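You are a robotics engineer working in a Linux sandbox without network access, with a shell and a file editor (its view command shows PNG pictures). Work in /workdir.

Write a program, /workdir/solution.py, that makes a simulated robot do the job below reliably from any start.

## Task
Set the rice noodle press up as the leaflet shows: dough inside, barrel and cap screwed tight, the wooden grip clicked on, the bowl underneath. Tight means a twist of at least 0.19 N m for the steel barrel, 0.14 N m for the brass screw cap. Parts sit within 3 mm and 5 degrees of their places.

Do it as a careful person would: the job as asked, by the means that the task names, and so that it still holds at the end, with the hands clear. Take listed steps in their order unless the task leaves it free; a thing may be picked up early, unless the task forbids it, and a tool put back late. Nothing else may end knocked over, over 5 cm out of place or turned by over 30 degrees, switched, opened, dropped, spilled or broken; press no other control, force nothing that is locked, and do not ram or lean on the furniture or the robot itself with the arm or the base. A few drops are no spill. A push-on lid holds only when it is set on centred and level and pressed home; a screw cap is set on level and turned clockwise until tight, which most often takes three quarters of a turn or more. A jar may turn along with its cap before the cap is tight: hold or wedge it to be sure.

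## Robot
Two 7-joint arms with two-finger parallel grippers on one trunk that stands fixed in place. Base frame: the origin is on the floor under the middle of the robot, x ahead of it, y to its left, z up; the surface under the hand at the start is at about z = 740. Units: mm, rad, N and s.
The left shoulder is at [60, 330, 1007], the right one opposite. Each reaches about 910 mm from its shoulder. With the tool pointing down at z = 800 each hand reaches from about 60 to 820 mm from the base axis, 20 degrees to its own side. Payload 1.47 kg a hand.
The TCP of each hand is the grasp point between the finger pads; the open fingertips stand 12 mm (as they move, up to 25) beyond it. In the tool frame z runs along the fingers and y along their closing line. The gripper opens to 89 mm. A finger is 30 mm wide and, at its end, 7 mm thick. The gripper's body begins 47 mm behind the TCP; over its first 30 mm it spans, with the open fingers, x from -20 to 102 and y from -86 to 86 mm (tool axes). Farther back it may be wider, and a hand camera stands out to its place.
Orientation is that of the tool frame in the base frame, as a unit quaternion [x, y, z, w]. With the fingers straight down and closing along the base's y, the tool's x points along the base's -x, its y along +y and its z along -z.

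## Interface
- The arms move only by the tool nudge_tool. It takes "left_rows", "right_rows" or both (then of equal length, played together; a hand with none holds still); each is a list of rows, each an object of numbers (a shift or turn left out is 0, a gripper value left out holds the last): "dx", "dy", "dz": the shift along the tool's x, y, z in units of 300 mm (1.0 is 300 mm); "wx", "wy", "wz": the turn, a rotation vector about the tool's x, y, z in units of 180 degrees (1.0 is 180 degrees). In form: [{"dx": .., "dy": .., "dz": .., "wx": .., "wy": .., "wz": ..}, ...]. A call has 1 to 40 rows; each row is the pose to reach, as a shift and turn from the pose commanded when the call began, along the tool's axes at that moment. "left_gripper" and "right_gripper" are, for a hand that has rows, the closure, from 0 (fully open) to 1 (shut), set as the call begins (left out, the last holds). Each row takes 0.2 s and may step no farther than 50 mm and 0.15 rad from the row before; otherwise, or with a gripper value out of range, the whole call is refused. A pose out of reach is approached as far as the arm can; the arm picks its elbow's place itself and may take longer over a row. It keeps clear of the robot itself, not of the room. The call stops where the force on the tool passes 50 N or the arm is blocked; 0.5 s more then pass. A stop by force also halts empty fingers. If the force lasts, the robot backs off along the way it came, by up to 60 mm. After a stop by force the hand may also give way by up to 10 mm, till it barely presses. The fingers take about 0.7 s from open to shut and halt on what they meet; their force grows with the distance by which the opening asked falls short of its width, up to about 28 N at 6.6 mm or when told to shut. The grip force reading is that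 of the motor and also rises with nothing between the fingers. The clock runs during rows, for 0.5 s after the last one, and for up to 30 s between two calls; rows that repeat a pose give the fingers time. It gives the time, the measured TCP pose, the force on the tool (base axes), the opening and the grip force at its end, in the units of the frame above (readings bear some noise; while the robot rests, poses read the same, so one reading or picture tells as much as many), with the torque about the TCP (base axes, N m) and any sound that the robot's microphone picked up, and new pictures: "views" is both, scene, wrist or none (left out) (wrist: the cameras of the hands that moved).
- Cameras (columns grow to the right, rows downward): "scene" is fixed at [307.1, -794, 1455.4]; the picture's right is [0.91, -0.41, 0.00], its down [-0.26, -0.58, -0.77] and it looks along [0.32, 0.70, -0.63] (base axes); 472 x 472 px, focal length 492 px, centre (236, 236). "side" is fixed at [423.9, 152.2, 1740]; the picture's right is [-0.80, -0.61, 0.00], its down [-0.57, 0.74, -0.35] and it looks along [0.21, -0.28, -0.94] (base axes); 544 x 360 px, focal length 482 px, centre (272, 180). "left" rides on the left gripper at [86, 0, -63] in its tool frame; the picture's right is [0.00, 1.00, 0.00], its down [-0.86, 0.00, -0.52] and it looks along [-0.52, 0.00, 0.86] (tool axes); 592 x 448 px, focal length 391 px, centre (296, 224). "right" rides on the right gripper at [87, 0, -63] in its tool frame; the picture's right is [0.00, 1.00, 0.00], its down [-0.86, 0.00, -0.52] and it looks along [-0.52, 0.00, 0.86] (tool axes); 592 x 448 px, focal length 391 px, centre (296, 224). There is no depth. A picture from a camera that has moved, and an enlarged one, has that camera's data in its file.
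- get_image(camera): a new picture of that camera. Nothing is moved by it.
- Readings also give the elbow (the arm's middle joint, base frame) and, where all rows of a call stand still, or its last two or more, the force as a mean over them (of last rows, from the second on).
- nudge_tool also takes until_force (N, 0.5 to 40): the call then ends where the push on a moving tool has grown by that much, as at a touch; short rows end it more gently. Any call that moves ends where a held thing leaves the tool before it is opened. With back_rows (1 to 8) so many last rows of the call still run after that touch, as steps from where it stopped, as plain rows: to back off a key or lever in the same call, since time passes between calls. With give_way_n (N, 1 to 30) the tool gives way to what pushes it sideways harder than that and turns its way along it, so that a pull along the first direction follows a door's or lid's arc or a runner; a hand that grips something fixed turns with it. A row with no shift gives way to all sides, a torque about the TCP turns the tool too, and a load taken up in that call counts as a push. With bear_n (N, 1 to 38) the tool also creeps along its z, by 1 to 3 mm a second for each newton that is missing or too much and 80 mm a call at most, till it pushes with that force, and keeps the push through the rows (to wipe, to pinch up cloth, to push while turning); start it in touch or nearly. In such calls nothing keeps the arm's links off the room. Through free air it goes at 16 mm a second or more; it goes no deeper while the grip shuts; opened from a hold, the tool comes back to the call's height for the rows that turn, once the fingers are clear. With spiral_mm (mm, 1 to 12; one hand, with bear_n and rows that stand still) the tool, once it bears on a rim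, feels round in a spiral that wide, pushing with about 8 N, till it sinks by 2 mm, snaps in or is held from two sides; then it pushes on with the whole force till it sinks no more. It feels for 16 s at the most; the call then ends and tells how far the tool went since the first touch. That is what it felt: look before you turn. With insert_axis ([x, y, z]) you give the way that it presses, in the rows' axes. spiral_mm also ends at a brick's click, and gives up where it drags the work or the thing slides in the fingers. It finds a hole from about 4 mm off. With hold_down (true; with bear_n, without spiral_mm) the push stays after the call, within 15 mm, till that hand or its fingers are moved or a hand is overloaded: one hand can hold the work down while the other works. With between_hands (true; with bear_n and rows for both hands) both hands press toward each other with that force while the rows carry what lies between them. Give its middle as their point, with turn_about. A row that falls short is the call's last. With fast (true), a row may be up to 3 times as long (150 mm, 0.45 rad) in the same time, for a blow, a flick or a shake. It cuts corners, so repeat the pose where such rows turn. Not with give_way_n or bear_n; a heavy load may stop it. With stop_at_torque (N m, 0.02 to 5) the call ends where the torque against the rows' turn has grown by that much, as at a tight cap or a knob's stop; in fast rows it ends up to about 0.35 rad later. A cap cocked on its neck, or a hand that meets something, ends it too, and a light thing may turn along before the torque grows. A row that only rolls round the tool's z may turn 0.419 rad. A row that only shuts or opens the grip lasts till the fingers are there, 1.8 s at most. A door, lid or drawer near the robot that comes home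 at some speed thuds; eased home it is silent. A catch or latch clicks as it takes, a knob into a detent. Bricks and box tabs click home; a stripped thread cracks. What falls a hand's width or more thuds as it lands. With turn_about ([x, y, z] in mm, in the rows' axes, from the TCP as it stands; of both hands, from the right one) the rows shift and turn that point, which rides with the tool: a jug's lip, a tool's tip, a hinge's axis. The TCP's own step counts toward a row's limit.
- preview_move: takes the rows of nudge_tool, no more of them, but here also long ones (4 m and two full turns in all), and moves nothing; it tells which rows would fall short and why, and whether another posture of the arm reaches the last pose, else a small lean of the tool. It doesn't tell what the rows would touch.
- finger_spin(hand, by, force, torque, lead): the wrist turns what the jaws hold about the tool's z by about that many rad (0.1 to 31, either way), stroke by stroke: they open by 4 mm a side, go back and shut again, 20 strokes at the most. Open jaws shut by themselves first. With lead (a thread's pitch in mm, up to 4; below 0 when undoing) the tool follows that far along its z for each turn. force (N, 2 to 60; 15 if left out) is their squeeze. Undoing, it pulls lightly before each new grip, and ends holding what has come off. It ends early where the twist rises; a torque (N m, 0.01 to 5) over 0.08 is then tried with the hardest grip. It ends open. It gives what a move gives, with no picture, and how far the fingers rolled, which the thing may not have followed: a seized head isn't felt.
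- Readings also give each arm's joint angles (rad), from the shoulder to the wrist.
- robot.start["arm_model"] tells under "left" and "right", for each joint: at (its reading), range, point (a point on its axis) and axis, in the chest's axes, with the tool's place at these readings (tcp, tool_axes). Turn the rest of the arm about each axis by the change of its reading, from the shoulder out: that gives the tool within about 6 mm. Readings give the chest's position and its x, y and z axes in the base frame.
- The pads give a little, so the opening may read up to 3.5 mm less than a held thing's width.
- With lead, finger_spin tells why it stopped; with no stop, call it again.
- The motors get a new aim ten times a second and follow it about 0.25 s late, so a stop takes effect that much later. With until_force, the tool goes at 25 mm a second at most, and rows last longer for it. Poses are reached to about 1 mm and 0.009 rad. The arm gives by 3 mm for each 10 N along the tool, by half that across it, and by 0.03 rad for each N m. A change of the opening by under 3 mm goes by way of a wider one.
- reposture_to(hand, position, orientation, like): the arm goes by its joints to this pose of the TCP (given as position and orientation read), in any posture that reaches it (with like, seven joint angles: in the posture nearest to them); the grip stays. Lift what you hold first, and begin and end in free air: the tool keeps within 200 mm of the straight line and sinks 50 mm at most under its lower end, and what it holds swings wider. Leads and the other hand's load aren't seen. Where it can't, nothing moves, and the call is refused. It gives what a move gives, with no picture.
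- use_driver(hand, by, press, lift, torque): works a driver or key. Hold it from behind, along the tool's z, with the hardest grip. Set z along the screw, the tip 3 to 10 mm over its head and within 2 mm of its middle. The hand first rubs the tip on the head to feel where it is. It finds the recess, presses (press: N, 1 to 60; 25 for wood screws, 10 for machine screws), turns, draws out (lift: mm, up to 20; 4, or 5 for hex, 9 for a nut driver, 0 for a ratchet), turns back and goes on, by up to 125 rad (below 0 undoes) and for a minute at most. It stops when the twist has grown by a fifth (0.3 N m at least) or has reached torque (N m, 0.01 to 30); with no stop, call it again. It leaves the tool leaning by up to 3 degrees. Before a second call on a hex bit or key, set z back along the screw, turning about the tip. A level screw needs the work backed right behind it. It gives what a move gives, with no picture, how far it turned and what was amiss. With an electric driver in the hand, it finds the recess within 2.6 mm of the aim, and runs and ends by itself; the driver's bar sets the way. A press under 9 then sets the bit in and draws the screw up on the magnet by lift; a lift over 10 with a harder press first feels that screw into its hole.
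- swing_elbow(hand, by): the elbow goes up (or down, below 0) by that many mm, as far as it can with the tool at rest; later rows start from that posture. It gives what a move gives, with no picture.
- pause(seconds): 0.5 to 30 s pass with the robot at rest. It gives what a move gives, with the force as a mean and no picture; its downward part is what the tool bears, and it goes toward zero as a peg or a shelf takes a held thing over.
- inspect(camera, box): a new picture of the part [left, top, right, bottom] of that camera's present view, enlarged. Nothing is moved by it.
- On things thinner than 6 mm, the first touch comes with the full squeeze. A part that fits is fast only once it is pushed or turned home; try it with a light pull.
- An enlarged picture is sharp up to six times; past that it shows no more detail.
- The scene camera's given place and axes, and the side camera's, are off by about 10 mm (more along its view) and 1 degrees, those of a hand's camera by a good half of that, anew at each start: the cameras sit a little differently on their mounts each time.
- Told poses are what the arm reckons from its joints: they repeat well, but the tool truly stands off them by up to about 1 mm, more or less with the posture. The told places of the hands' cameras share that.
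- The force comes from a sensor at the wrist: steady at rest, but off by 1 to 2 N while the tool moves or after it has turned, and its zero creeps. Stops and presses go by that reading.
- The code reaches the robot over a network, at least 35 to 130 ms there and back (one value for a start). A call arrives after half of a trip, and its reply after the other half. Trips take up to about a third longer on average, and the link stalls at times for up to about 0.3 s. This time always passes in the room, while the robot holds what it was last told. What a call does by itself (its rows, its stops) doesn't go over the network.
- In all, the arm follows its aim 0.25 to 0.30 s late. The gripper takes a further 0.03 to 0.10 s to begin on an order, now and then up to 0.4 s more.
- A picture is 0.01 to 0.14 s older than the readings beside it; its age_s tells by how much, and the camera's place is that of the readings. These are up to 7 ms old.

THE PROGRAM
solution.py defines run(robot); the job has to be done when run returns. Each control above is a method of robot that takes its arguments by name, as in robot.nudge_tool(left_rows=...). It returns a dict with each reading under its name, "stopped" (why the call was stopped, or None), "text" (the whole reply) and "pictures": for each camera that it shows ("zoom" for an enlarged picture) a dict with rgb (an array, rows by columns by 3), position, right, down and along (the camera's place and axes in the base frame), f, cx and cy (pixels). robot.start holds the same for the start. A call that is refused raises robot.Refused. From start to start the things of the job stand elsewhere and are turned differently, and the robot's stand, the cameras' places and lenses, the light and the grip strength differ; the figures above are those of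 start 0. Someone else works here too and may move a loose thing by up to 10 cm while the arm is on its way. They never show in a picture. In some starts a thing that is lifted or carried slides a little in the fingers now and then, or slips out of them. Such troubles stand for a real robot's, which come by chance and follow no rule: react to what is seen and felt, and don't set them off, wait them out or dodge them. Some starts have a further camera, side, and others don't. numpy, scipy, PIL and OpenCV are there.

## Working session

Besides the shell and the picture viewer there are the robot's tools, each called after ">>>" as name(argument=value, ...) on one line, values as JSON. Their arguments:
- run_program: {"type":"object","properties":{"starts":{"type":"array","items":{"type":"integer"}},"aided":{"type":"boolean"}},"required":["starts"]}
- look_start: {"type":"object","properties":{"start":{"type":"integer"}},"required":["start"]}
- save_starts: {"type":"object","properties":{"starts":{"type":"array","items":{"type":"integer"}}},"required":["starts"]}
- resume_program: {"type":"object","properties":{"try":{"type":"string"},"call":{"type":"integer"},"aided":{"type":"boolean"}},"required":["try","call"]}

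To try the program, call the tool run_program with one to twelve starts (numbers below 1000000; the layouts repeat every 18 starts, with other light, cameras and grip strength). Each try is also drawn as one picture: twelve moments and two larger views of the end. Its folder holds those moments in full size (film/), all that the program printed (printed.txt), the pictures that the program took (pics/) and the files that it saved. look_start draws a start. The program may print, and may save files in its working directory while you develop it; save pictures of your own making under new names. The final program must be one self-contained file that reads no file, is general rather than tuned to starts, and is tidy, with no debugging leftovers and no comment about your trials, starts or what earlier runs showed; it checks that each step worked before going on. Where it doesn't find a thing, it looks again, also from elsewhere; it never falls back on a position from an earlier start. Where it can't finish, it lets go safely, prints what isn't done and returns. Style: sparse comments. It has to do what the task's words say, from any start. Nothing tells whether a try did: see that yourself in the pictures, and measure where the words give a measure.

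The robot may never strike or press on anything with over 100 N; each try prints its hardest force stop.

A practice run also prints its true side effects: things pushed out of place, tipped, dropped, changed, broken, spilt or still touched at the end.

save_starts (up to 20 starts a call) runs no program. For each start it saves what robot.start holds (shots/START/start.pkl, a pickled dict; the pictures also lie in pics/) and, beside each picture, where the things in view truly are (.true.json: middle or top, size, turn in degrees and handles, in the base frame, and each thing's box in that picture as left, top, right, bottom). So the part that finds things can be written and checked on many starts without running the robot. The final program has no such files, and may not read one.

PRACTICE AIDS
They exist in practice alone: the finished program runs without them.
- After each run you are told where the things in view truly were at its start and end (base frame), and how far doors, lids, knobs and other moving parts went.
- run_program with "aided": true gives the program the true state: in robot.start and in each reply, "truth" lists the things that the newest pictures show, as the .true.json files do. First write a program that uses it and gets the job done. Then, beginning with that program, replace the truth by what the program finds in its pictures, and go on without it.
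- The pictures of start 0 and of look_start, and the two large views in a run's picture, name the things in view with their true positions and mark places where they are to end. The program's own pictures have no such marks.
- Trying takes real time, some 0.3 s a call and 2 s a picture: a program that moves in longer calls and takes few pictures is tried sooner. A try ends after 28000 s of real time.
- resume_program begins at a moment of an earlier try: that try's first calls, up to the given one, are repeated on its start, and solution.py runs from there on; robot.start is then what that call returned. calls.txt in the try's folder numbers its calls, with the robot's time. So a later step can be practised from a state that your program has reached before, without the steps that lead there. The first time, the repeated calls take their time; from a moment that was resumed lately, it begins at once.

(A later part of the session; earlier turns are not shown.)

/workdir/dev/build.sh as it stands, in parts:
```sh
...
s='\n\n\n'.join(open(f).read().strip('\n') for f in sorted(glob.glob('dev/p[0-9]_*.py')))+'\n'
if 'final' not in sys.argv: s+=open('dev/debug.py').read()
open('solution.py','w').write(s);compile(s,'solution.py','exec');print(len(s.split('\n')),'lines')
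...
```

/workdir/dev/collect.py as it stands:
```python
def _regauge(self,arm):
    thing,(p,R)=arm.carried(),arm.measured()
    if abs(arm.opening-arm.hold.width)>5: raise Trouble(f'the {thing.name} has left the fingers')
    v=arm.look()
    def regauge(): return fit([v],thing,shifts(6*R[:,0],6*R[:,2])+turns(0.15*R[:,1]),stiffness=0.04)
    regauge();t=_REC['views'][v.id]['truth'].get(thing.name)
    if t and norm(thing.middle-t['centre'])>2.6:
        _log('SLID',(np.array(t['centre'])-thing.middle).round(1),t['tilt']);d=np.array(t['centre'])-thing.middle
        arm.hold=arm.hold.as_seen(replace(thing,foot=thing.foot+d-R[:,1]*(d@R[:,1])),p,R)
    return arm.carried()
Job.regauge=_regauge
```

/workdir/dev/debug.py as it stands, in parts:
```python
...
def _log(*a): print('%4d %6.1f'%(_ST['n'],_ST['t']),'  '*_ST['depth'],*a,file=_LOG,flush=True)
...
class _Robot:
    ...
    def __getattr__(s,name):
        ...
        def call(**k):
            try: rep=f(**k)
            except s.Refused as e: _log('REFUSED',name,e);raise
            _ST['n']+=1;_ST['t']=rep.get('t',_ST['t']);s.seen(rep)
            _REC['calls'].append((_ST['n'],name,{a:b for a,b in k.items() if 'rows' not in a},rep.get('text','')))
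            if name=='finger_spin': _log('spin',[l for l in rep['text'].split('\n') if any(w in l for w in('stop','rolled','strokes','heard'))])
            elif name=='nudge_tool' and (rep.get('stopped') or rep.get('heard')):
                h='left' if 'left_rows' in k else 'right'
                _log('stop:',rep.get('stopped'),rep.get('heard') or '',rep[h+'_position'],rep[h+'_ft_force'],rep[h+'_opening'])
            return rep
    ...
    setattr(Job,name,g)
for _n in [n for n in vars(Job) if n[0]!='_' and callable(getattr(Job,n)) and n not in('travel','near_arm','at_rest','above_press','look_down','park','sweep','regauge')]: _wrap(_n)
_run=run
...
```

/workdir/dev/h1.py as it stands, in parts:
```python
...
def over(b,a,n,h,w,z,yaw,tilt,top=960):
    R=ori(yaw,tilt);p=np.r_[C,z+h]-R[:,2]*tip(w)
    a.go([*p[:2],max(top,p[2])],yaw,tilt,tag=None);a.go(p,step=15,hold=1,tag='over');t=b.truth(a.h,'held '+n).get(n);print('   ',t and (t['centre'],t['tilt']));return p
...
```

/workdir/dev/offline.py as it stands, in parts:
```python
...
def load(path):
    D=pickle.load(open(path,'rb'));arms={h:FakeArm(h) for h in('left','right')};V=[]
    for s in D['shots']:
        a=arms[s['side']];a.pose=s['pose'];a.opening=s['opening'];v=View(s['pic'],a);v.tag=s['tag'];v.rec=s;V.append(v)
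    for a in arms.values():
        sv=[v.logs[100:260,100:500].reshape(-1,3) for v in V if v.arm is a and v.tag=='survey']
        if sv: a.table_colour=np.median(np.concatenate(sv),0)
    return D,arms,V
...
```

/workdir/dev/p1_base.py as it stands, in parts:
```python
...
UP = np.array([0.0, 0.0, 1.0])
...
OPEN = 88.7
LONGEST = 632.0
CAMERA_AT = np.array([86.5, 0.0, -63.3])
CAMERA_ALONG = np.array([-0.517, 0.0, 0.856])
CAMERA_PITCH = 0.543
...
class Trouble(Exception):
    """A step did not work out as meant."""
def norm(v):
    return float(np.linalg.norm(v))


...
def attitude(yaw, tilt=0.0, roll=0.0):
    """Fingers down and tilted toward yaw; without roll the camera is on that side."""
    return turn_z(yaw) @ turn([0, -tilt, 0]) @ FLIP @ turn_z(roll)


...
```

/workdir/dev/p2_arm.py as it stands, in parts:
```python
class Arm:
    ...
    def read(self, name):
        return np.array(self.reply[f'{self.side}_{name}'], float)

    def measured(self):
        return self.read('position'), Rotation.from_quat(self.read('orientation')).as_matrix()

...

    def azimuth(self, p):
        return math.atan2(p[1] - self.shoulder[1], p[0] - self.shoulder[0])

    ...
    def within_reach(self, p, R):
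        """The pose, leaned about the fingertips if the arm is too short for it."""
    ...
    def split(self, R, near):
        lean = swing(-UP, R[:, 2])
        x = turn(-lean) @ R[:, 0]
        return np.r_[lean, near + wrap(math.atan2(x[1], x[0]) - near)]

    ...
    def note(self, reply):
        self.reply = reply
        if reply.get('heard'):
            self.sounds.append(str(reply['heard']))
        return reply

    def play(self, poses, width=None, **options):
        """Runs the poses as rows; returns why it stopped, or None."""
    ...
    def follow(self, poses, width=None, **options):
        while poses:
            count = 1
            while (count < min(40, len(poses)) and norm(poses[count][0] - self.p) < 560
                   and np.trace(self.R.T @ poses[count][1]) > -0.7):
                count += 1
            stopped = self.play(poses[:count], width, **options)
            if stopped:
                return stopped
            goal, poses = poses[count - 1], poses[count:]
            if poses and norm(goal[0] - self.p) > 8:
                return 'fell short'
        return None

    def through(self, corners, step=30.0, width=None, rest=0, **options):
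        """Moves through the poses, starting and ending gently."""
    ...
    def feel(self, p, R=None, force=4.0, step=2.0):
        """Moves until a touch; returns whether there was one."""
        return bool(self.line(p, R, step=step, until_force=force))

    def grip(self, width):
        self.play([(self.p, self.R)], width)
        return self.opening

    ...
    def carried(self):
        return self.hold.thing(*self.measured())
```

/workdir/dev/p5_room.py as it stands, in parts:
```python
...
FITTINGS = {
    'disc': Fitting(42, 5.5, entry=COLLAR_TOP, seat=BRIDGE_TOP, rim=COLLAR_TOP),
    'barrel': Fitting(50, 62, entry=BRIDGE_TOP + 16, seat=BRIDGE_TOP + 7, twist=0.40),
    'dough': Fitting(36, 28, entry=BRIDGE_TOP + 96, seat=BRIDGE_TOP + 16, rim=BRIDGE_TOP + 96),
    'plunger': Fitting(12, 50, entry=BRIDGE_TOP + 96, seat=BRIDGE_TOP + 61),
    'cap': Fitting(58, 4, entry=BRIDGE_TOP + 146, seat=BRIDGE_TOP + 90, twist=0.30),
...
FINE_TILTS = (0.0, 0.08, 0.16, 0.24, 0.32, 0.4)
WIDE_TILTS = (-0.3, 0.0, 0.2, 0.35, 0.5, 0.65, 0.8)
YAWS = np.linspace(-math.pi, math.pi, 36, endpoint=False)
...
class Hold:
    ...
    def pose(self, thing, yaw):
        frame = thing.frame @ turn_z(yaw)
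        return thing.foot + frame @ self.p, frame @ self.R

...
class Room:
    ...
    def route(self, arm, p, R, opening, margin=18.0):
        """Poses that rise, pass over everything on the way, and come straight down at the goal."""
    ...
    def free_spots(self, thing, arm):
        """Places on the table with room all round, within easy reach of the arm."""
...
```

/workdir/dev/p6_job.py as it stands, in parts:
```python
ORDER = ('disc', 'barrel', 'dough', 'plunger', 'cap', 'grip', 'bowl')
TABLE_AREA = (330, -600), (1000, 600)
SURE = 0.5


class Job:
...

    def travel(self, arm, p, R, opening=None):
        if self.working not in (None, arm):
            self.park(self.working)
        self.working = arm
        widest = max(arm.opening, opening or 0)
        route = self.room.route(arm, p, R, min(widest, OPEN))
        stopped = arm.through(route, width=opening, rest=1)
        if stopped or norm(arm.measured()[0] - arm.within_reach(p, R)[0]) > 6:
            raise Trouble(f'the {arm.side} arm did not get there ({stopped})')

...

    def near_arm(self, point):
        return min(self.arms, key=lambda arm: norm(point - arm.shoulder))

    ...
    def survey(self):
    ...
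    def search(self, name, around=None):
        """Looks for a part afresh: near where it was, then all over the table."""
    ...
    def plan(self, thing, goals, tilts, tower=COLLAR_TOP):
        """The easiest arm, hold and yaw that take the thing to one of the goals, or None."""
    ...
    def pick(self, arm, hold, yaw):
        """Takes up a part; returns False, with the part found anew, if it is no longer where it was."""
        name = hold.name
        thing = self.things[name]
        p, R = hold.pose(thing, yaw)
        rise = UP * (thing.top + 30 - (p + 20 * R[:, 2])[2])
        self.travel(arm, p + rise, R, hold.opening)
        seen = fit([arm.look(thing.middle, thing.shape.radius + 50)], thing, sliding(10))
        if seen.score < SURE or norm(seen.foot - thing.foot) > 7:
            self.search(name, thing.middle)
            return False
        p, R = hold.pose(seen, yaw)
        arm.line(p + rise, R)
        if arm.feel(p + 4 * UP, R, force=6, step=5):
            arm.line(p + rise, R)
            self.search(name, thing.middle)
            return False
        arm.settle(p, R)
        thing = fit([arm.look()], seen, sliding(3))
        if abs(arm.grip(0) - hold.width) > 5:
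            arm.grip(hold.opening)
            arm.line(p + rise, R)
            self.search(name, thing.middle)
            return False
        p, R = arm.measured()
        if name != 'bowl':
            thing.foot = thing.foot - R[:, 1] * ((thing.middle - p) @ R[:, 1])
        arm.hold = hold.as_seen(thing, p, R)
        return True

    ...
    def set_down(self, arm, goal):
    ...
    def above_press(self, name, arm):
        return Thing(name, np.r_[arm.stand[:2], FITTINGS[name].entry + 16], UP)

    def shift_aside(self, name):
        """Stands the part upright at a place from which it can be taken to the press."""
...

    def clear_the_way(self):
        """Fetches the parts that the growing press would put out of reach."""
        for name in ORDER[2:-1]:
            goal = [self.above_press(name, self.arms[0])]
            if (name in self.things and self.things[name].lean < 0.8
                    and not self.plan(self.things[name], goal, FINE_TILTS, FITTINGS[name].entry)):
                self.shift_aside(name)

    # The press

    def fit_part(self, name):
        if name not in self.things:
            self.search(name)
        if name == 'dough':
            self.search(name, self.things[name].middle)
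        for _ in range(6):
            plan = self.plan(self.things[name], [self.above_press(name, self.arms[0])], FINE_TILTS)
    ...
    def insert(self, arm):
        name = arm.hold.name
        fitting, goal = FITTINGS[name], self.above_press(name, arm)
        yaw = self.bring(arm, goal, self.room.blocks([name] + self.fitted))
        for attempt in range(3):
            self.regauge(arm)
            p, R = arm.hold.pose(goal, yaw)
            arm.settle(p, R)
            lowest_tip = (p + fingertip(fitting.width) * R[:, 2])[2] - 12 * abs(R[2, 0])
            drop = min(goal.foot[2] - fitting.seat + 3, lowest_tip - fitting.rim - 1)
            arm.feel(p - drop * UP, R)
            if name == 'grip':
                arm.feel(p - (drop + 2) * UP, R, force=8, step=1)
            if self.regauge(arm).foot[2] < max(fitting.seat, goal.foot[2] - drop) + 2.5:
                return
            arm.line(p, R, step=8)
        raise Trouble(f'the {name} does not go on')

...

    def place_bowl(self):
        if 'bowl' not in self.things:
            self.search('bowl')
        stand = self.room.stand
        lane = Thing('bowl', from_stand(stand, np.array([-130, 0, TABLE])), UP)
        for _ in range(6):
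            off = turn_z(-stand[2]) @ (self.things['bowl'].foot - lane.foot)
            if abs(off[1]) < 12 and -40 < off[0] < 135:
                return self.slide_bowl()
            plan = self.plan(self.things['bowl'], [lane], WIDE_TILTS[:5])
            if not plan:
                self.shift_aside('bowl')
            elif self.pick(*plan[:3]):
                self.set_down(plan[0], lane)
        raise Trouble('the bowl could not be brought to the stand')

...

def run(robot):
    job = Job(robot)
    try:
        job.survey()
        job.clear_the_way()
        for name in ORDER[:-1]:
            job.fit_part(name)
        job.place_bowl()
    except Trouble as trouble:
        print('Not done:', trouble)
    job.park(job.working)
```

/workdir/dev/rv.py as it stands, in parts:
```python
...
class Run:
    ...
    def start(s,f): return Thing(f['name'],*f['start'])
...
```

View /workdir/view/a.png

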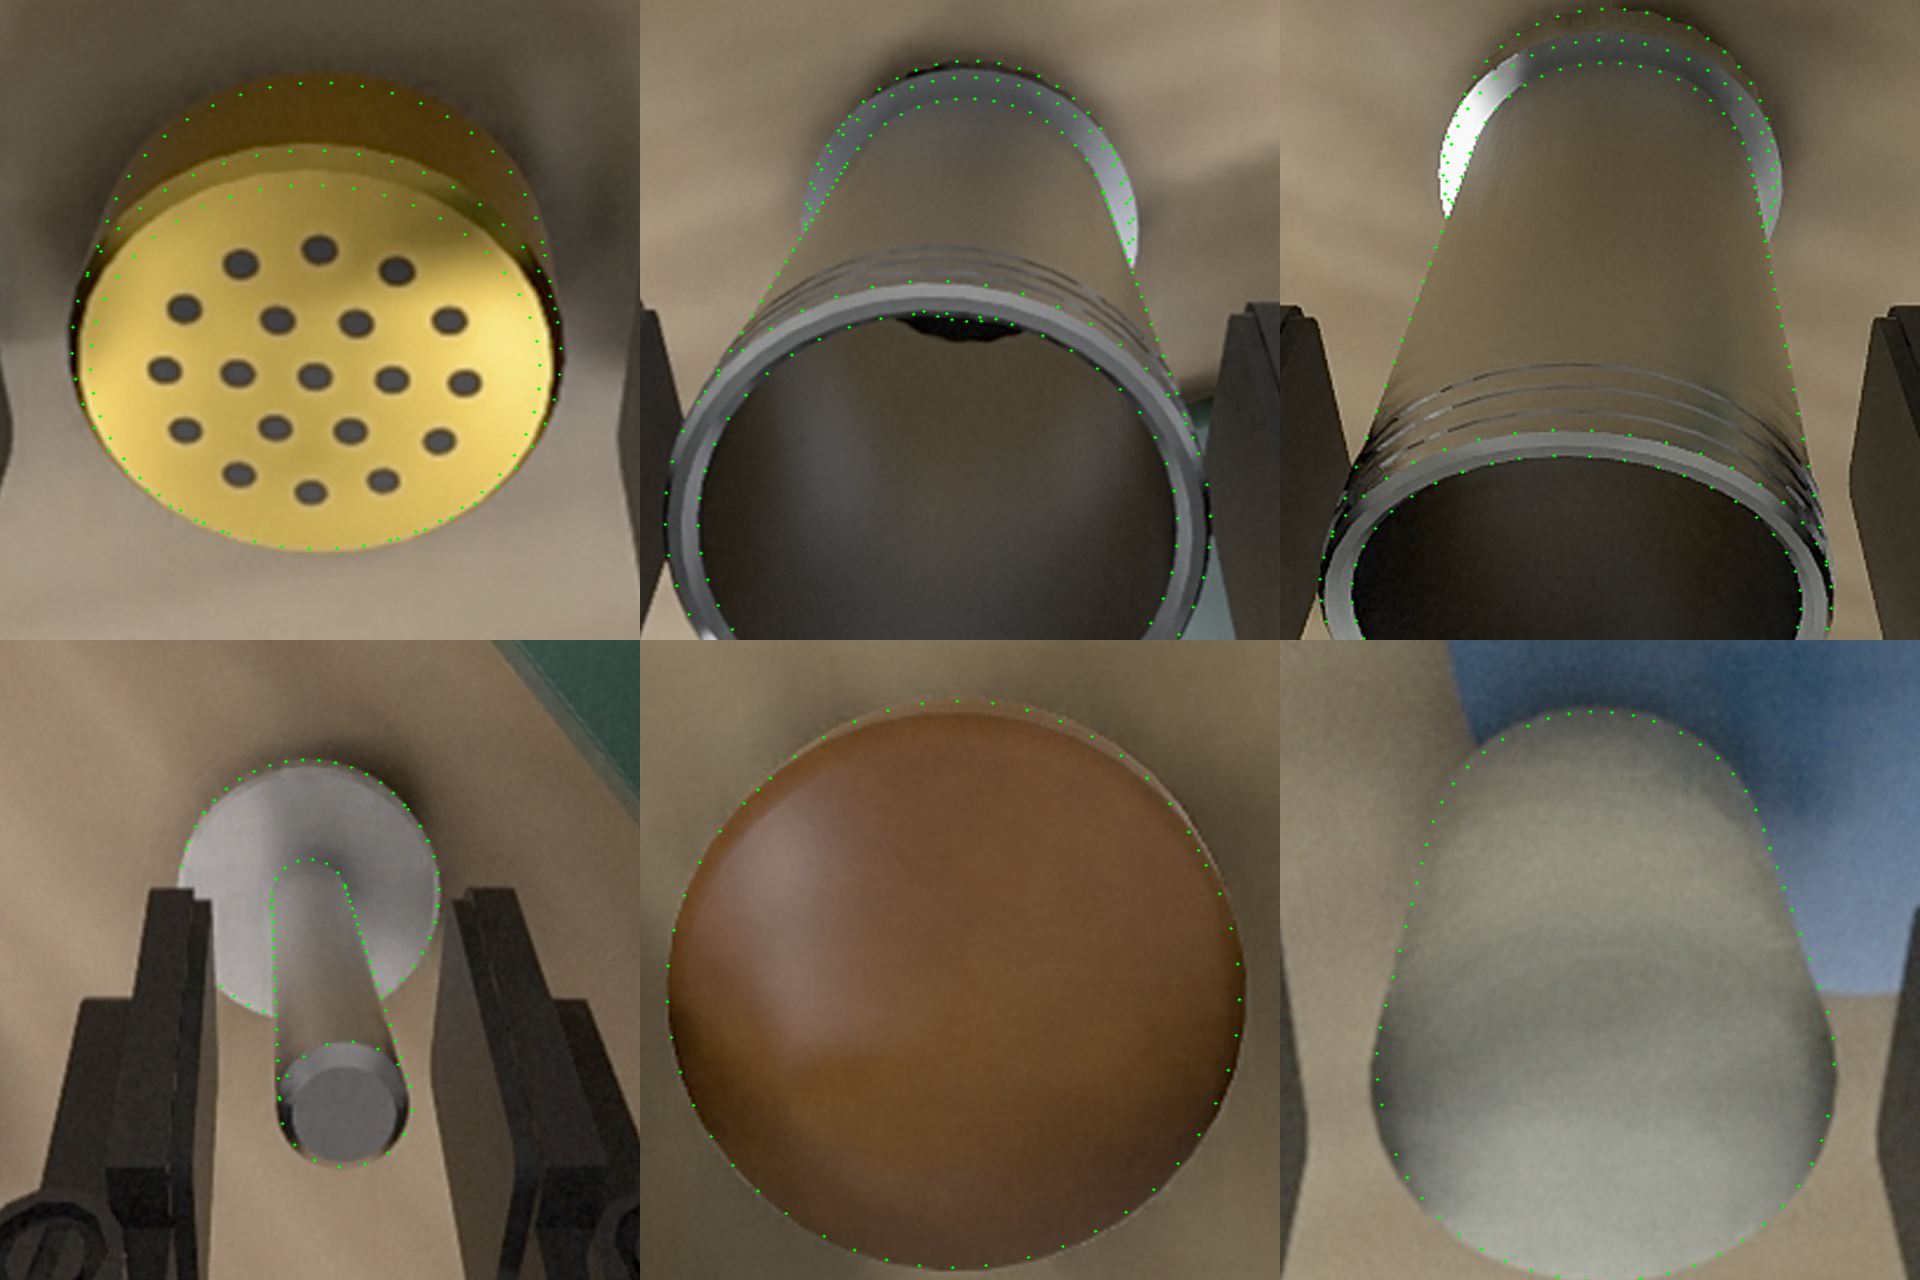

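```bash
cd /workdir; python3 - <<'E'
import pickle,glob,re
import numpy as np
for p in sorted(glob.glob('runs/016_start[0134]/rec.pkl')):
    R=pickle.load(open(p,'rb'))
    for side in('left','right'):
        print(p[5:16],side[0],' '.join('%.1f/%.1f/%.1f'%(v['q'][2],v['q'][4],v['q'][5]) for v in R['views'][4::3] if v['side']==side))
print(pickle.load(open('shots/0/start.pkl','rb'))['arm_model']['left'])
E
```

```text
016_start0/ l 0.6/-0.5/1.0 0.4/-0.4/0.3 0.5/-0.4/0.8 0.5/-0.2/0.7
016_start0/ r 0.1/-0.1/1.3 -0.4/0.3/1.3 -0.6/0.4/1.3 0.0/-0.0/0.9 -0.1/0.0/1.1 -0.1/0.1/0.9 -0.1/0.0/1.1 -0.1/0.0/1.3 0.3/0.1/0.8 0.1/-0.1/0.7 -0.1/-0.1/1.0 0.1/-2.1/0.5 0.2/-2.1/0.5
016_start1/ l 0.6/-0.4/1.1 0.4/-0.3/0.6 0.5/-0.4/1.1 0.5/-0.4/1.1 0.2/-0.1/0.8 0.1/-0.0/0.7 0.2/-0.1/0.9
016_start1/ r 0.5/-0.3/1.2 -0.1/0.1/1.2 -0.5/0.4/0.4 -0.5/0.3/1.1 -0.4/0.3/1.0 -0.4/0.5/0.4 -0.0/0.0/1.5 0.1/-0.0/1.0 -0.2/-0.1/0.8 -0.1/-1.8/0.5 -0.1/-1.8/0.4
016_start3/ l 0.6/-0.4/1.2 0.4/-0.4/0.6 0.4/-0.4/1.0 0.5/-0.4/0.9 0.2/-0.2/0.9 0.1/-0.1/1.0 0.2/-0.2/0.7
016_start3/ r 0.5/-0.3/1.4 -0.1/0.1/1.4 -0.1/0.6/0.3 -0.3/0.2/0.8 -0.3/0.3/0.6 -0.3/0.2/1.0 0.1/-0.1/0.4 0.1/-0.0/1.3 0.1/-0.3/0.8 0.0/-2.0/0.4
016_start4/ l 0.8/-0.7/1.1 2.3/0.8/0.9 2.4/0.8/0.9 2.2/0.9/0.6
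016_start4/ r 0.1/-0.1/1.3 -0.4/0.3/1.3 -0.5/0.5/0.9 -0.1/0.1/1.3 -0.0/-0.0/0.2 -0.1/0.0/1.2 -0.2/0.1/1.0 -0.1/0.0/1.2 -0.2/0.1/0.4 0.0/-0.0/1.5 0.1/-0.0/1.2 -0.1/-0.1/0.8 0.2/-2.1/0.5 0.2/-2.1/0.5
{'at': [0.90949, -0.17733, -0.403, 2.04553, -0.07278, 1.26065, -2.60717], 'range': [[-3.05433, 3.05433], [-2.02458, 2.05949], [-3.05433, 3.05433], [-0.05236, 3.15905], [-3.05433, 3.05433], [-1.65806, 3.10669], [-3.05433, 3.05433]], 'point': [[60.0, 330.0, 0.0], [60.0, 330.0, 0.0], [28.3, 370.8, 288.4], [73.7, 345.9, 296.9], [377.5, 172.6, 265.8], [377.5, 172.6, 265.8], [442.9, 134.0, 168.8]], 'axis': [[0.0, 0.0, -1.0], [0.7892, 0.6141, 0.0], [0.1083, -0.1392, -0.9843], [0.4889, 0.8696, -0.0692], [-0.8194, 0.4849, 0.3057], [0.5093, 0.8606, 0.0001], [0.0004, -0.0003, 1.0]], 'slides': [False, False, False, False, False, False, False], 'tcp': [442.9, 134.0, 19.0], 'tool_axes': [[-1.0, 0.0, 0.0004], [0.0, 1.0, 0.0003], [-0.0004, 0.0003, -1.0]]}
```

```bash
cd /workdir; python3 - <<'E'
s=open('dev/p6_job.py').read()
old=s[s.index("    def travel("):s.index("    def near_arm(")]
new='''    def travel(self, arm, p, R, opening=None, again=True):
        if self.working not in (None, arm):
            self.park(self.working)
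        self.working = arm
        stopped = arm.through(self.room.route(arm, p, R, max(arm.opening, opening or 0)), width=opening, rest=1)
        if stopped not in (None, FELL_SHORT):
            raise Trouble(f'the {arm.side} arm was stopped on its way')
        if not arm.is_at(*arm.within_reach(p, R)):
            if not again:
                raise Trouble(f'the {arm.side} arm does not reach')
            self.park(arm)
            self.travel(arm, p, R, opening, again=False)

    def park(self, arm):
        """Takes the hand out of the way, and lets the arm back into an easy posture."""
        p, R = np.array([340, 480.0 * arm.sign, 1060]), attitude(0.45 * arm.sign, 0.2)
        arm.through(self.room.route(arm, p, R, arm.opening), rest=1)
        if arm.twisted():
            try:
                arm.note(self.robot.reposture_to(hand=arm.side, position=p.tolist(), like=EASY_POSTURE,
                                                 orientation=Rotation.from_matrix(R).as_quat().tolist()))
            except self.robot.Refused:
                pass
            arm.p, arm.R = arm.measured()
        if self.working is arm:
            self.working = None

'''
s=s.replace(old,new)
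s=s.replace('''        p, R = hold.pose(thing, yaw)
        rise = UP''','''        if arm.twisted():
            self.park(arm)
        p, R = hold.pose(thing, yaw)
        rise = UP''')
s=s.replace('''            if name == 'grip':
                arm.feel(p - (drop + 2) * UP, R, force=8, step=1)
''','''            if arm.carried().foot[2] > max(fitting.seat, goal.foot[2] - drop) + 2.5:
                arm.play([(arm.p, arm.R)] * 2, bear_n=9, spiral_mm=4, insert_axis=(-UP @ arm.R).tolist())
            if name == 'grip':
                arm.feel(arm.p - 3 * UP, force=8, step=1)
''')
old=s[s.index("def run(robot):"):]
new='''    def persist(self, step, name):
        """Tries a step a few times, getting the part back in order after each mishap."""
        for tries_left in range(3, -1, -1):
            try:
                return step(name)
            except Trouble:
                if not tries_left:
                    raise
                self.recover()

    def recover(self):
        arm = self.working
        if arm and arm.hold:
            thing = arm.carried()
            arm.grip(0)
            if abs(arm.opening - arm.hold.width) < 5:
                self.set_down(arm, self.room.free_spots(thing, arm)[0])
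            else:
                arm.hold = None
                self.search(thing.name, thing.middle)


def run(robot):
    job = Job(robot)
    try:
        job.survey()
        for name in ORDER[2:-1]:
            job.persist(job.clear_the_way, name)
        for name in ORDER[:-1]:
            job.persist(job.fit_part, name)
        job.persist(job.place_bowl, 'bowl')
    except Trouble as trouble:
        print('Not done:', trouble)
    if job.working:
        job.park(job.working)
'''
s=s.replace("\n\n"+old,"\n"+new)
old=s[s.index("    def clear_the_way("):s.index("    # The press")]
new='''    def clear_the_way(self, name):
        """Fetches the part now if the growing press would put it out of reach."""
        goal = [self.above_press(name, self.arms[0])]
        for _ in range(3):
            thing = self.things.get(name)
            if not thing or thing.lean > 0.8 or self.plan(thing, goal, FINE_TILTS, FITTINGS[name].entry):
                return
            self.shift_aside(name)

'''
s=s.replace(old,new).replace("def place_bowl(self):","def place_bowl(self, name):")
s=s.replace("SURE = 0.5\n","SURE = 0.5\nEASY_POSTURE = [-0.5, -0.8, 0.0, 2.3, 0.0, 1.3, 0.0]\n")
open('dev/p6_job.py','w').write(s)
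s=open('dev/p2_arm.py').read()
s=s.replace("return 'fell short'","return FELL_SHORT")
s=s.replace('''    def azimuth(self, p):''','''    def is_at(self, p, R):
        here, axes = self.measured()
        return norm(here - p) < 6 and Rotation.from_matrix(axes.T @ R).magnitude() < 0.04

    def twisted(self):
        """Whether the elbow has swung far out or the wrist has turned over."""
        joints = self.read('joint angles')
        return abs(joints[2]) > 0.9 or abs(joints[4]) > 1.3 or joints[5] < 0

    def azimuth(self, p):''')
open('dev/p2_arm.py','w').write(s)
s=open('dev/p1_base.py').read()
s=s.replace("LONGEST = 632.0\n","LONGEST = 632.0\nFELL_SHORT = 'fell short'\n")
open('dev/p1_base.py','w').write(s)
s=open('dev/p5_room.py').read()
s=s.replace("WIDE_TILTS = (-0.3, 0.0, 0.2, 0.35,","WIDE_TILTS = (-0.3, 0.0, 0.12, 0.18, 0.25, 0.35,")
open('dev/p5_room.py','w').write(s)
s=open('dev/p6_job.py').read().replace("WIDE_TILTS[:5]","WIDE_TILTS[:7]");open('dev/p6_job.py','w').write(s)
s=open('dev/debug.py').read()
s=s.replace("'look_down','park',","'look_down','persist','bring',").replace("""            elif name=='nudge_tool' and""","""            elif name=='reposture_to': _log('reposture',rep[k['hand']+'_joint angles'],rep.get('stopped'))
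            elif 'spiral_mm' in k: _log('spiral',[l for l in rep['text'].split('\\n') if not l.startswith(('left_','right_','chest','t:','truth')) and 'allow' not in l])
            elif name=='nudge_tool' and""")
s=s.replace("""_log('stop:',rep.get('stopped'),""","""_log('stop:',(rep.get('stopped') or '').replace('the force on the tool changed by as much as was asked','touch').split(';')[0].replace('stopped in ',''),""")
open('dev/debug.py','w').write(s)
E
dev/build.sh; cat dev/collect.py >> solution.py
```

```text
1279 lines
```

>>> run_program(starts=[2,5,6,7,8,9,10,11], aided=true)

```text
start 2: the program ran to its end; ended at 624 s after 250 calls; force stops 0; side effects: none; picture: runs/017_start2/film.png
truly, at the start (base frame, mm): brass noodle disc middle [461.0, 244.0, 748.0], turned 25.0 degrees; roll of rice dough middle [642.0, 142.0, 758.0], turned -178.0 degrees; press plunger middle [524.0, -118.0, 782.0], turned -159.0 degrees; blue-rimmed rice bowl middle [624.0, -447.0, 763.0], turned -151.0 degrees; steel barrel middle [691.0, 334.0, 787.0], turned 164.0 degrees; brass screw cap middle [596.0, -263.0, 750.0], turned -106.0 degrees; wooden palm grip middle [917.0, -286.0, 759.0], turned -123.0 degrees; blue dough plate middle [638.0, 228.0, 742.0], turned -99.0 degrees
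truly, at the end (base frame, mm): brass noodle disc middle [649.0, 1.0, 833.0], turned 0.0 degrees; roll of rice dough middle [648.0, 2.0, 863.0], turned 9.0 degrees; press plunger middle [649.0, 1.0, 928.0], turned -149.0 degrees; blue-rimmed rice bowl middle [649.0, -1.0, 763.0], turned -103.0 degrees; steel barrel middle [650.0, 0.0, 873.0], turned 134.0 degrees; brass screw cap middle [650.0, 0.0, 919.0], turned -85.0 degrees; wooden palm grip middle [649.0, 1.0, 978.0], turned -107.0 degrees
t 624 calls 250

start 5: the program ran to its end; ended at 216 s after 112 calls; force stops 0; side effects: none; picture: runs/017_start5/film.png
truly, at the start (base frame, mm): brass noodle disc middle [582.0, 225.0, 748.0], turned 52.0 degrees; roll of rice dough middle [751.0, 111.0, 762.0], turned -161.0 degrees; press plunger middle [711.0, 19.0, 782.0], turned 146.0 degrees; blue-rimmed rice bowl middle [506.0, -373.0, 763.0], turned -175.0 degrees; steel barrel middle [696.0, 339.0, 787.0], turned 20.0 degrees; brass screw cap middle [539.0, -90.0, 750.0], turned 177.0 degrees; wooden palm grip middle [689.0, -192.0, 759.0], turned 129.0 degrees; blue dough plate middle [730.0, 210.0, 742.0], turned -90.0 degrees
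truly, at the end (base frame, mm): brass noodle disc middle [650.0, 0.0, 833.0], turned 32.0 degrees; roll of rice dough middle [751.0, 111.0, 762.0], turned -161.0 degrees; press plunger middle [500.0, 38.0, 782.0], turned 104.0 degrees; blue-rimmed rice bowl middle [506.0, -373.0, 763.0], turned -175.0 degrees; steel barrel middle [610.0, 170.0, 768.0], turned -82.0 degrees; brass screw cap middle [539.0, -90.0, 750.0], turned 177.0 degrees; wooden palm grip middle [689.0, -192.0, 759.0], turned 129.0 degrees
Not done: the barrel is not in sight
t 216 calls 112

start 6: the program did not end by itself; ended at 400 s after 157 calls; force stops 0; side effects: none; picture: runs/017_start6/film.png
truly, at the start (base frame, mm): brass noodle disc middle [808.0, 72.0, 748.0], turned -68.0 degrees; roll of rice dough middle [639.0, 233.0, 762.0], turned 4.0 degrees; press plunger middle [503.0, -162.0, 782.0], turned -19.0 degrees; blue-rimmed rice bowl middle [752.0, -369.0, 763.0], turned 59.0 degrees; steel barrel middle [494.0, -52.0, 787.0], turned -77.0 degrees; brass screw cap middle [716.0, -224.0, 750.0], turned -110.0 degrees; wooden palm grip middle [724.0, -122.0, 759.0], turned -86.0 degrees
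truly, at the end (base frame, mm): brass noodle disc middle [650.0, 50.0, 833.0], turned -86.0 degrees; roll of rice dough middle [650.0, 49.0, 863.0], turned -22.0 degrees; press plunger middle [650.0, 51.0, 928.0], turned 1.0 degrees; blue-rimmed rice bowl middle [752.0, -369.0, 763.0], turned 59.0 degrees; steel barrel middle [650.0, 50.0, 873.0], turned -66.0 degrees; brass screw cap middle [650.0, 50.0, 919.0], turned -125.0 degrees; wooden palm grip middle [725.0, -116.0, 759.0], turned -93.0 degrees; blue dough plate middle [730.0, 260.0, 742.0], turned -90.0 degrees; leaflet middle [955.0, 78.0, 873.0], turned -92.0 degrees

start 7: the program ran to its end; ended at 423 s after 184 calls; force stops 0; side effects: none; picture: runs/017_start7/film.png
truly, at the start (base frame, mm): brass noodle disc middle [590.0, 112.0, 748.0], turned -27.0 degrees; roll of rice dough middle [441.0, -102.0, 762.0], turned -100.0 degrees; press plunger middle [553.0, -68.0, 782.0], turned 55.0 degrees; blue-rimmed rice bowl middle [707.0, -466.0, 763.0], turned 153.0 degrees; steel barrel middle [541.0, 210.0, 787.0], turned 149.0 degrees; brass screw cap middle [688.0, -281.0, 750.0], turned -114.0 degrees; wooden palm grip middle [763.0, -85.0, 759.0], turned 159.0 degrees
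truly, at the end (base frame, mm): brass noodle disc middle [650.0, -101.0, 833.0], turned -59.0 degrees; roll of rice dough middle [647.0, -100.0, 863.0], turned -106.0 degrees; press plunger middle [650.0, -99.0, 928.0], turned 45.0 degrees; blue-rimmed rice bowl middle [649.0, -100.0, 763.0], turned -174.0 degrees; steel barrel middle [650.0, -100.0, 873.0], turned 119.0 degrees; brass screw cap middle [650.0, -100.0, 919.0], turned -93.0 degrees; wooden palm grip middle [650.0, -99.0, 978.0], turned 119.0 degrees
t 423 calls 184

start 8: the program ran to its end; ended at 117 s after 51 calls; force stops 0; side effects: none; picture: runs/017_start8/film.png
truly, at the start (base frame, mm): brass noodle disc middle [749.0, 332.0, 748.0], turned -84.0 degrees; roll of rice dough middle [449.0, 480.0, 762.0], turned -111.0 degrees; press plunger middle [807.0, 58.0, 782.0], turned 71.0 degrees; blue-rimmed rice bowl middle [573.0, -87.0, 763.0], turned -176.0 degrees; steel barrel middle [585.0, 311.0, 787.0], turned -159.0 degrees; brass screw cap middle [598.0, 96.0, 750.0], turned 76.0 degrees; wooden palm grip middle [769.0, 178.0, 759.0], turned 171.0 degrees
truly, at the end (base frame, mm): brass noodle disc middle [706.0, 358.0, 753.0], turned -51.0 degrees; roll of rice dough middle [449.0, 480.0, 762.0], turned -111.0 degrees; press plunger middle [807.0, 58.0, 782.0], turned 71.0 degrees; blue-rimmed rice bowl middle [573.0, -87.0, 763.0], turned -176.0 degrees; steel barrel middle [585.0, 311.0, 787.0], turned -159.0 degrees; brass screw cap middle [598.0, 96.0, 750.0], turned 76.0 degrees; wooden palm grip middle [769.0, 178.0, 759.0], turned 171.0 degrees
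Not done: no hand can get at the disc
t 117 calls 51

start 9: the program ran to its end; ended at 449 s after 192 calls; force stops 0; side effects: none; picture: runs/017_start9/film.png
truly, at the start (base frame, mm): brass noodle disc middle [726.0, 187.0, 748.0], turned 50.0 degrees; roll of rice dough middle [640.0, 479.0, 762.0], turned 22.0 degrees; press plunger middle [510.0, -72.0, 782.0], turned -3.0 degrees; blue-rimmed rice bowl middle [748.0, -130.0, 763.0], turned -105.0 degrees; steel barrel middle [568.0, 198.0, 787.0], turned -118.0 degrees; brass screw cap middle [503.0, 66.0, 750.0], turned 106.0 degrees; wooden palm grip middle [752.0, 280.0, 759.0], turned 52.0 degrees; blue dough plate middle [730.0, 410.0, 742.0], turned -90.0 degrees
truly, at the end (base frame, mm): brass noodle disc middle [650.0, 201.0, 833.0], turned 41.0 degrees; roll of rice dough middle [652.0, 201.0, 863.0], turned -2.0 degrees; press plunger middle [651.0, 201.0, 928.0], turned 28.0 degrees; blue-rimmed rice bowl middle [650.0, 201.0, 763.0], turned -77.0 degrees; steel barrel middle [650.0, 200.0, 873.0], turned -118.0 degrees; brass screw cap middle [650.0, 200.0, 919.0], turned 127.0 degrees; wooden palm grip middle [651.0, 201.0, 978.0], turned 52.0 degrees
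t 449 calls 192

start 10: the program ran to its end; ended at 526 s after 213 calls; force stops 0; side effects: none; picture: runs/017_start10/film.png
truly, at the start (base frame, mm): brass noodle disc middle [790.0, 177.0, 748.0], turned 77.0 degrees; roll of rice dough middle [704.0, 54.0, 762.0], turned -3.0 degrees; press plunger middle [546.0, -103.0, 782.0], turned 17.0 degrees; blue-rimmed rice bowl middle [535.0, -346.0, 763.0], turned 160.0 degrees; steel barrel middle [555.0, 184.0, 787.0], turned -159.0 degrees; brass screw cap middle [741.0, -89.0, 750.0], turned -91.0 degrees; wooden palm grip middle [670.0, -272.0, 759.0], turned -51.0 degrees; blue dough plate middle [730.0, 260.0, 742.0], turned -90.0 degrees
truly, at the end (base frame, mm): brass noodle disc middle [650.0, 51.0, 833.0], turned 57.0 degrees; roll of rice dough middle [650.0, 49.0, 863.0], turned -33.0 degrees; press plunger middle [651.0, 51.0, 928.0], turned 28.0 degrees; blue-rimmed rice bowl middle [650.0, 50.0, 763.0], turned -159.0 degrees; steel barrel middle [650.0, 50.0, 873.0], turned -169.0 degrees; brass screw cap middle [650.0, 50.0, 919.0], turned -51.0 degrees; wooden palm grip middle [651.0, 51.0, 978.0], turned -31.0 degrees
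t 526 calls 213

start 11: the program ran to its end; ended at 462 s after 189 calls; force stops 0; side effects: none; picture: runs/017_start11/film.png
truly, at the start (base frame, mm): brass noodle disc middle [566.0, 134.0, 748.0], turned -119.0 degrees; roll of rice dough middle [577.0, 359.0, 762.0], turned 135.0 degrees; press plunger middle [683.0, -105.0, 782.0], turned -157.0 degrees; blue-rimmed rice bowl middle [639.0, -292.0, 763.0], turned -153.0 degrees; steel barrel middle [563.0, 257.0, 787.0], turned 128.0 degrees; brass screw cap middle [538.0, 44.0, 750.0], turned 93.0 degrees; wooden palm grip middle [761.0, 99.0, 759.0], turned -46.0 degrees
truly, at the end (base frame, mm): brass noodle disc middle [650.0, 101.0, 833.0], turned -119.0 degrees; roll of rice dough middle [651.0, 101.0, 863.0], turned 114.0 degrees; press plunger middle [651.0, 101.0, 928.0], turned -148.0 degrees; blue-rimmed rice bowl middle [650.0, 100.0, 763.0], turned -118.0 degrees; steel barrel middle [650.0, 100.0, 873.0], turned 118.0 degrees; brass screw cap middle [650.0, 100.0, 919.0], turned 113.0 degrees; wooden palm grip middle [651.0, 101.0, 978.0], turned -16.0 degrees
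t 462 calls 189
```

```bash
cd /workdir; f(){ grep -v -e '> recognise' -e '> plan' $1 | cut -c1-190; }; echo == 5; f runs/017_start5/log.txt | tail -n +17; echo == 8; f runs/017_start8/log.txt | tail -n +20; echo == 6; f runs/017_start6/log.txt | tail -12; cat runs/017_start6/printed.txt | tail -5; tail -3 runs/017_start6/calls.txt; ls runs/017_start6
```

```text
== 5
  30   77.3    < plan [L,hold(dough 0.24),-0.35,dough[650.9   1.9 937. ]^0 s0.00]
  30   77.3  > clear_the_way plunger
  30   77.3    > shift_aside plunger
  30   77.3      < plan [L,hold(plunger 0.12),0.00,plunger[500.  40. 740.]^0 s0.00]
  30   77.3      > pick L hold(plunger 0.12) 0.00
  32   86.8        fit pick plunger s=0.86 foot [711.5  20.9 740. ] d [-0.5  0.9  0. ] da 0.000 lean 0.0 | err [0.5 1.9 0.5] prior [1.  1.  0.5] tilt 0
  36   92.0        fit pick plunger s=0.78 foot [711.2  20.9 740. ] d [-0.4  0.   0. ] da 0.000 lean 0.0 | err [0.2 1.9 0.5] prior [0.5 1.9 0.5] tilt 0
  37   93.2      < pick True
  37   93.2      > set_down L plunger[500.  40. 740.]^0 s0.00
  38   95.4        stop: row 8 (left hand): the held thing left the tool  [680.0, 24.1, 926.7] [-0.9, 1.4, -0.4] 0.0
  38   95.4      ! set_down the left arm was stopped on its way
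  38   95.4    ! shift_aside the left arm was stopped on its way
  38   95.4  ! clear_the_way the left arm was stopped on its way
  38   95.4  > recover
  39   96.2    > search plunger [682.9  24.  894.1]
  45  107.3      < recognise plunger[711.5  22.7 740. ]^0 s0.80
  45  107.3  > clear_the_way plunger
  45  107.3    > shift_aside plunger
  45  107.3      < plan [L,hold(plunger 0.12),0.00,plunger[500.  40. 740.]^0 s0.00]
  45  107.3      > pick L hold(plunger 0.12) 0.00
  47  110.9        fit pick plunger s=0.85 foot [711.1  21.9 740. ] d [-0.5 -0.8  0. ] da 0.000 lean 0.0 | err [0.1 1.9 0.5] prior [0.5 2.7 0.5] tilt 0
  52  117.2        fit pick plunger s=0.74 foot [710.5  21.8 740. ] d [-0.6 -0.1  0. ] da 0.000 lean 0.0 | err [-0.5  1.8  0.5] prior [0.1 1.9 0.5] tilt 0
  53  118.5      < pick True
  53  118.5      > set_down L plunger[500.  40. 740.]^0 s0.00
  55  122.6        fit regauge plunger s=0.66 foot [499.9  39.8 761.9] d [ 0.3 -0.1  1.6] da 0.012 lean 0.9 | err [0.5 0.5 1.4] prior [-0.2  0.9 -0.2] tilt 0
  57  126.3        stop: row 10 (left hand): touch  [498.6, 40.9, 815.2] [0.3, 0.1, 0.1] 11.5
  57  126.3        > let_go L
  60  129.3        fit set_down plunger s=0.88 foot [500.4  39.7 740. ] d [ 0.3 -0.3  0. ] da 0.000 lean 0.0 | err [0.4 1.7 0.5] prior [0.1 2.  0.5] tilt 0
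  60  129.3    < plan [R,hold(plunger 0.24),0.70,plunger[650.9   1.9 937. ]^0 s0.00]
  60  129.3  > clear_the_way cap
  60  129.3    < plan [L,hold(cap 0.24),-0.70,cap[650.9   1.9 987. ]^0 s0.00]
  60  129.3  > clear_the_way grip
  60  129.3    < plan [R,hold(grip 0.24),0.17,grip[650.9   1.9 987. ]^0 s0.00]
  60  129.3  > fit_part disc
  60  129.3    < plan [L,hold(disc 0.08),-0.17,disc[650.9   1.9 849. ]^0 s0.00]
  60  129.3    > pick L hold(disc 0.08) -0.17
  62  133.6      fit pick disc s=0.97 foot [581.8 227.4 740. ] d [-0.9  0.6  0. ] da 0.000 lean 0.0 | err [-0.2  2.4  0. ] prior [0.8 1.8 0. ] tilt 0
  66  137.9      fit pick disc s=0.82 foot [581.1 227.4 740. ] d [-0.8  0.   0. ] da 0.000 lean 0.0 | err [-0.9  2.4  0. ] prior [-0.2  2.4  0. ] tilt 0
  67  139.9    < pick True
  67  139.9    > insert L
  69  143.6      fit regauge disc s=0.85 foot [650.1   1.5 849.2] d [-0.   0.   0.8] da 0.056 lean 3.3 | err [-0.5  1.2 -0.8] prior [-0.9  1.5 -1.6] tilt 1
  73  150.1      stop: row 11 (left hand): touch  [649.6, 2.2, 859.7] [0.2, 0.0, 0.0] 42.0
  74  150.1      fit regauge disc s=0.73 foot [652.1   0.9 832.2] d [ 1.7 -1.   2.3] da 0.100 lean 5.8 | err [1.8 0.5 1.1] prior [-0.7  2.  -1.1] tilt 1
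  74  150.1    > let_go L
  75  151.4    > confirm disc
  77  152.9      fit confirm disc s=0.81 foot [650.9   1.9 825.8] d [0.  0.  0.8] da 0.000 lean 0.0 | err [0.9 1.9 0.8] prior [0.9 1.9 0. ] tilt 0
  77  152.9    < confirm disc[650.9   1.9 825.8]^0 s0.81
  77  152.9  > fit_part barrel
  77  152.9    < plan [L,hold(barrel 0.16),0.00,barrel[650.9   1.9 857. ]^0 s0.00]
  77  152.9    > pick L hold(barrel 0.16) 0.00
  79  157.0      fit pick barrel s=0.65 foot [696.  341.4 740. ] d [-0.6  0.8  0. ] da 0.000 lean 0.0 | err [0.  2.4 0.5] prior [0.6 1.6 0.5] tilt 0
  85  164.4      fit pick barrel s=0.71 foot [695.4 341.  740. ] d [-0.6 -0.4  0. ] da 0.000 lean 0.0 | err [-0.6  2.   0.5] prior [0.  2.4 0.5] tilt 0
  86  166.4    < pick True
  86  166.4    > insert L
  87  169.6      stop: row 13 (left hand): the held thing left the tool  [662.4, 109.8, 938.4] [1.1, -0.6, 0.6] 0.0
  87  169.6    ! insert the left arm was stopped on its way
  87  169.6  ! fit_part the left arm was stopped on its way
  87  169.6  > recover
  88  170.5    > search barrel [665.  108.7 901.9]
 102  194.1      > park L
 111  210.4    ! search the barrel is not in sight
 111  210.4  ! recover the barrel is not in sight
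 111  210.4  > park R
== 8
  31   73.5  > clear_the_way cap
  31   73.5    < plan [L,hold(cap 0.00),-0.35,cap[649.6 300.2 987. ]^0 s0.00]
  31   73.5  > clear_the_way grip
  31   73.5    < plan [L,hold(grip 0.24),-0.17,grip[649.6 300.2 987. ]^0 s0.00]
  31   73.5  > fit_part disc
  31   73.5    < plan [L,hold(disc 0.08),0.00,disc[649.6 300.2 849. ]^0 s0.00]
  31   73.5    > pick L hold(disc 0.08) 0.00
  31   73.5      > park L
  34   87.7      fit pick disc s=0.95 foot [749.1 331.2 740. ] d [ 1.1 -0.2  0. ] da 0.000 lean 0.0 | err [ 0.1 -0.8  0. ] prior [-1.  -0.6  0. ] tilt 0
  40   93.3      fit pick disc s=0.80 foot [749.6 331.1 740. ] d [ 0.5 -0.1  0. ] da 0.000 lean 0.0 | err [ 0.6 -0.9  0. ] prior [ 0.1 -0.8  0. ] tilt 0
  41   94.9    < pick True
  41   94.9    > insert L
  42   97.8      stop: row 11 (left hand): the held thing left the tool thud [646.0, 300.6, 878.4] [-0.2, -0.2, -0.1] 0.0
  42   97.8    ! insert the left arm was stopped on its way
  42   97.8  ! fit_part the left arm was stopped on its way
  42   97.8  > recover
  43   98.5    > search disc [649.  300.5 857. ]
  49  108.6      < recognise disc[708.  357.7 740. ]^0 s0.74
  49  108.6  > fit_part disc
  49  108.6    > shift_aside disc
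  49  108.6    ! shift_aside no hand can get at the disc
  49  108.6  ! fit_part no hand can get at the disc
  49  108.6  > recover
  49  108.6  > fit_part disc
  49  108.6    > shift_aside disc
  49  108.6    ! shift_aside no hand can get at the disc
  49  108.6  ! fit_part no hand can get at the disc
  49  108.6  > recover
  49  108.6  > fit_part disc
  49  108.6    > shift_aside disc
  49  108.6    ! shift_aside no hand can get at the disc
  49  108.6  ! fit_part no hand can get at the disc
  49  108.6  > park L
  51  116.9    reposture [-0.621, -0.733, 0.089, 2.447, 0.086, 1.229, -0.126] None
== 6
 133  296.8    > pick R hold(cap 0.32) 0.87
 135  300.0      fit pick cap s=0.77 foot [ 700.2 -162.   740. ] d [-0.6  0.   0. ] da 0.000 lean 0.0 | err [0.2 1.  0. ] prior [0.8 1.  0. ] tilt 0
 141  306.3      fit pick cap s=0.73 foot [ 700.2 -162.   740. ] d [0. 0. 0.] da 0.000 lean 0.0 | err [0.2 1.  0. ] prior [0.2 1.  0. ] tilt 0
 142  308.0    < pick True
 142  308.0    > insert R
 144  312.1      fit regauge cap s=0.69 foot [649.2  50.6 985.4] d [-1.6 -0.9 -1.6] da 0.025 lean 1.7 | err [-1.5  0.8 -1.6] prior [-0.1  1.6 -0. ] tilt 0
 148  323.5      stop: row 38 (right hand): touch  [643.4, 47.5, 942.6] [-0.6, 0.6, 0.2] 58.1
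 149  323.5      fit regauge cap s=0.54 foot [648.8  50.5 913.1] d [-0.9 -0.5 -1.9] da 0.012 lean 0.8 | err [-1.1  0.6 -1.9] prior [-0.3  1.1 -0. ] tilt 0
 149  323.5    > let_go R
 150  324.7    > screw cap R
 150  324.7      > park R
 156  399.0      spin ['fingers rolled: 12.427', 'strokes: 7', 'stopped: the twist at the wrist rose to the torque asked for']
155 340.5 s nudge_tool
156 399.0 s finger_spin
157 399.9 s nudge_tool
calls.txt
film
film.png
log.txt
pics
printed.txt
solution.py
```

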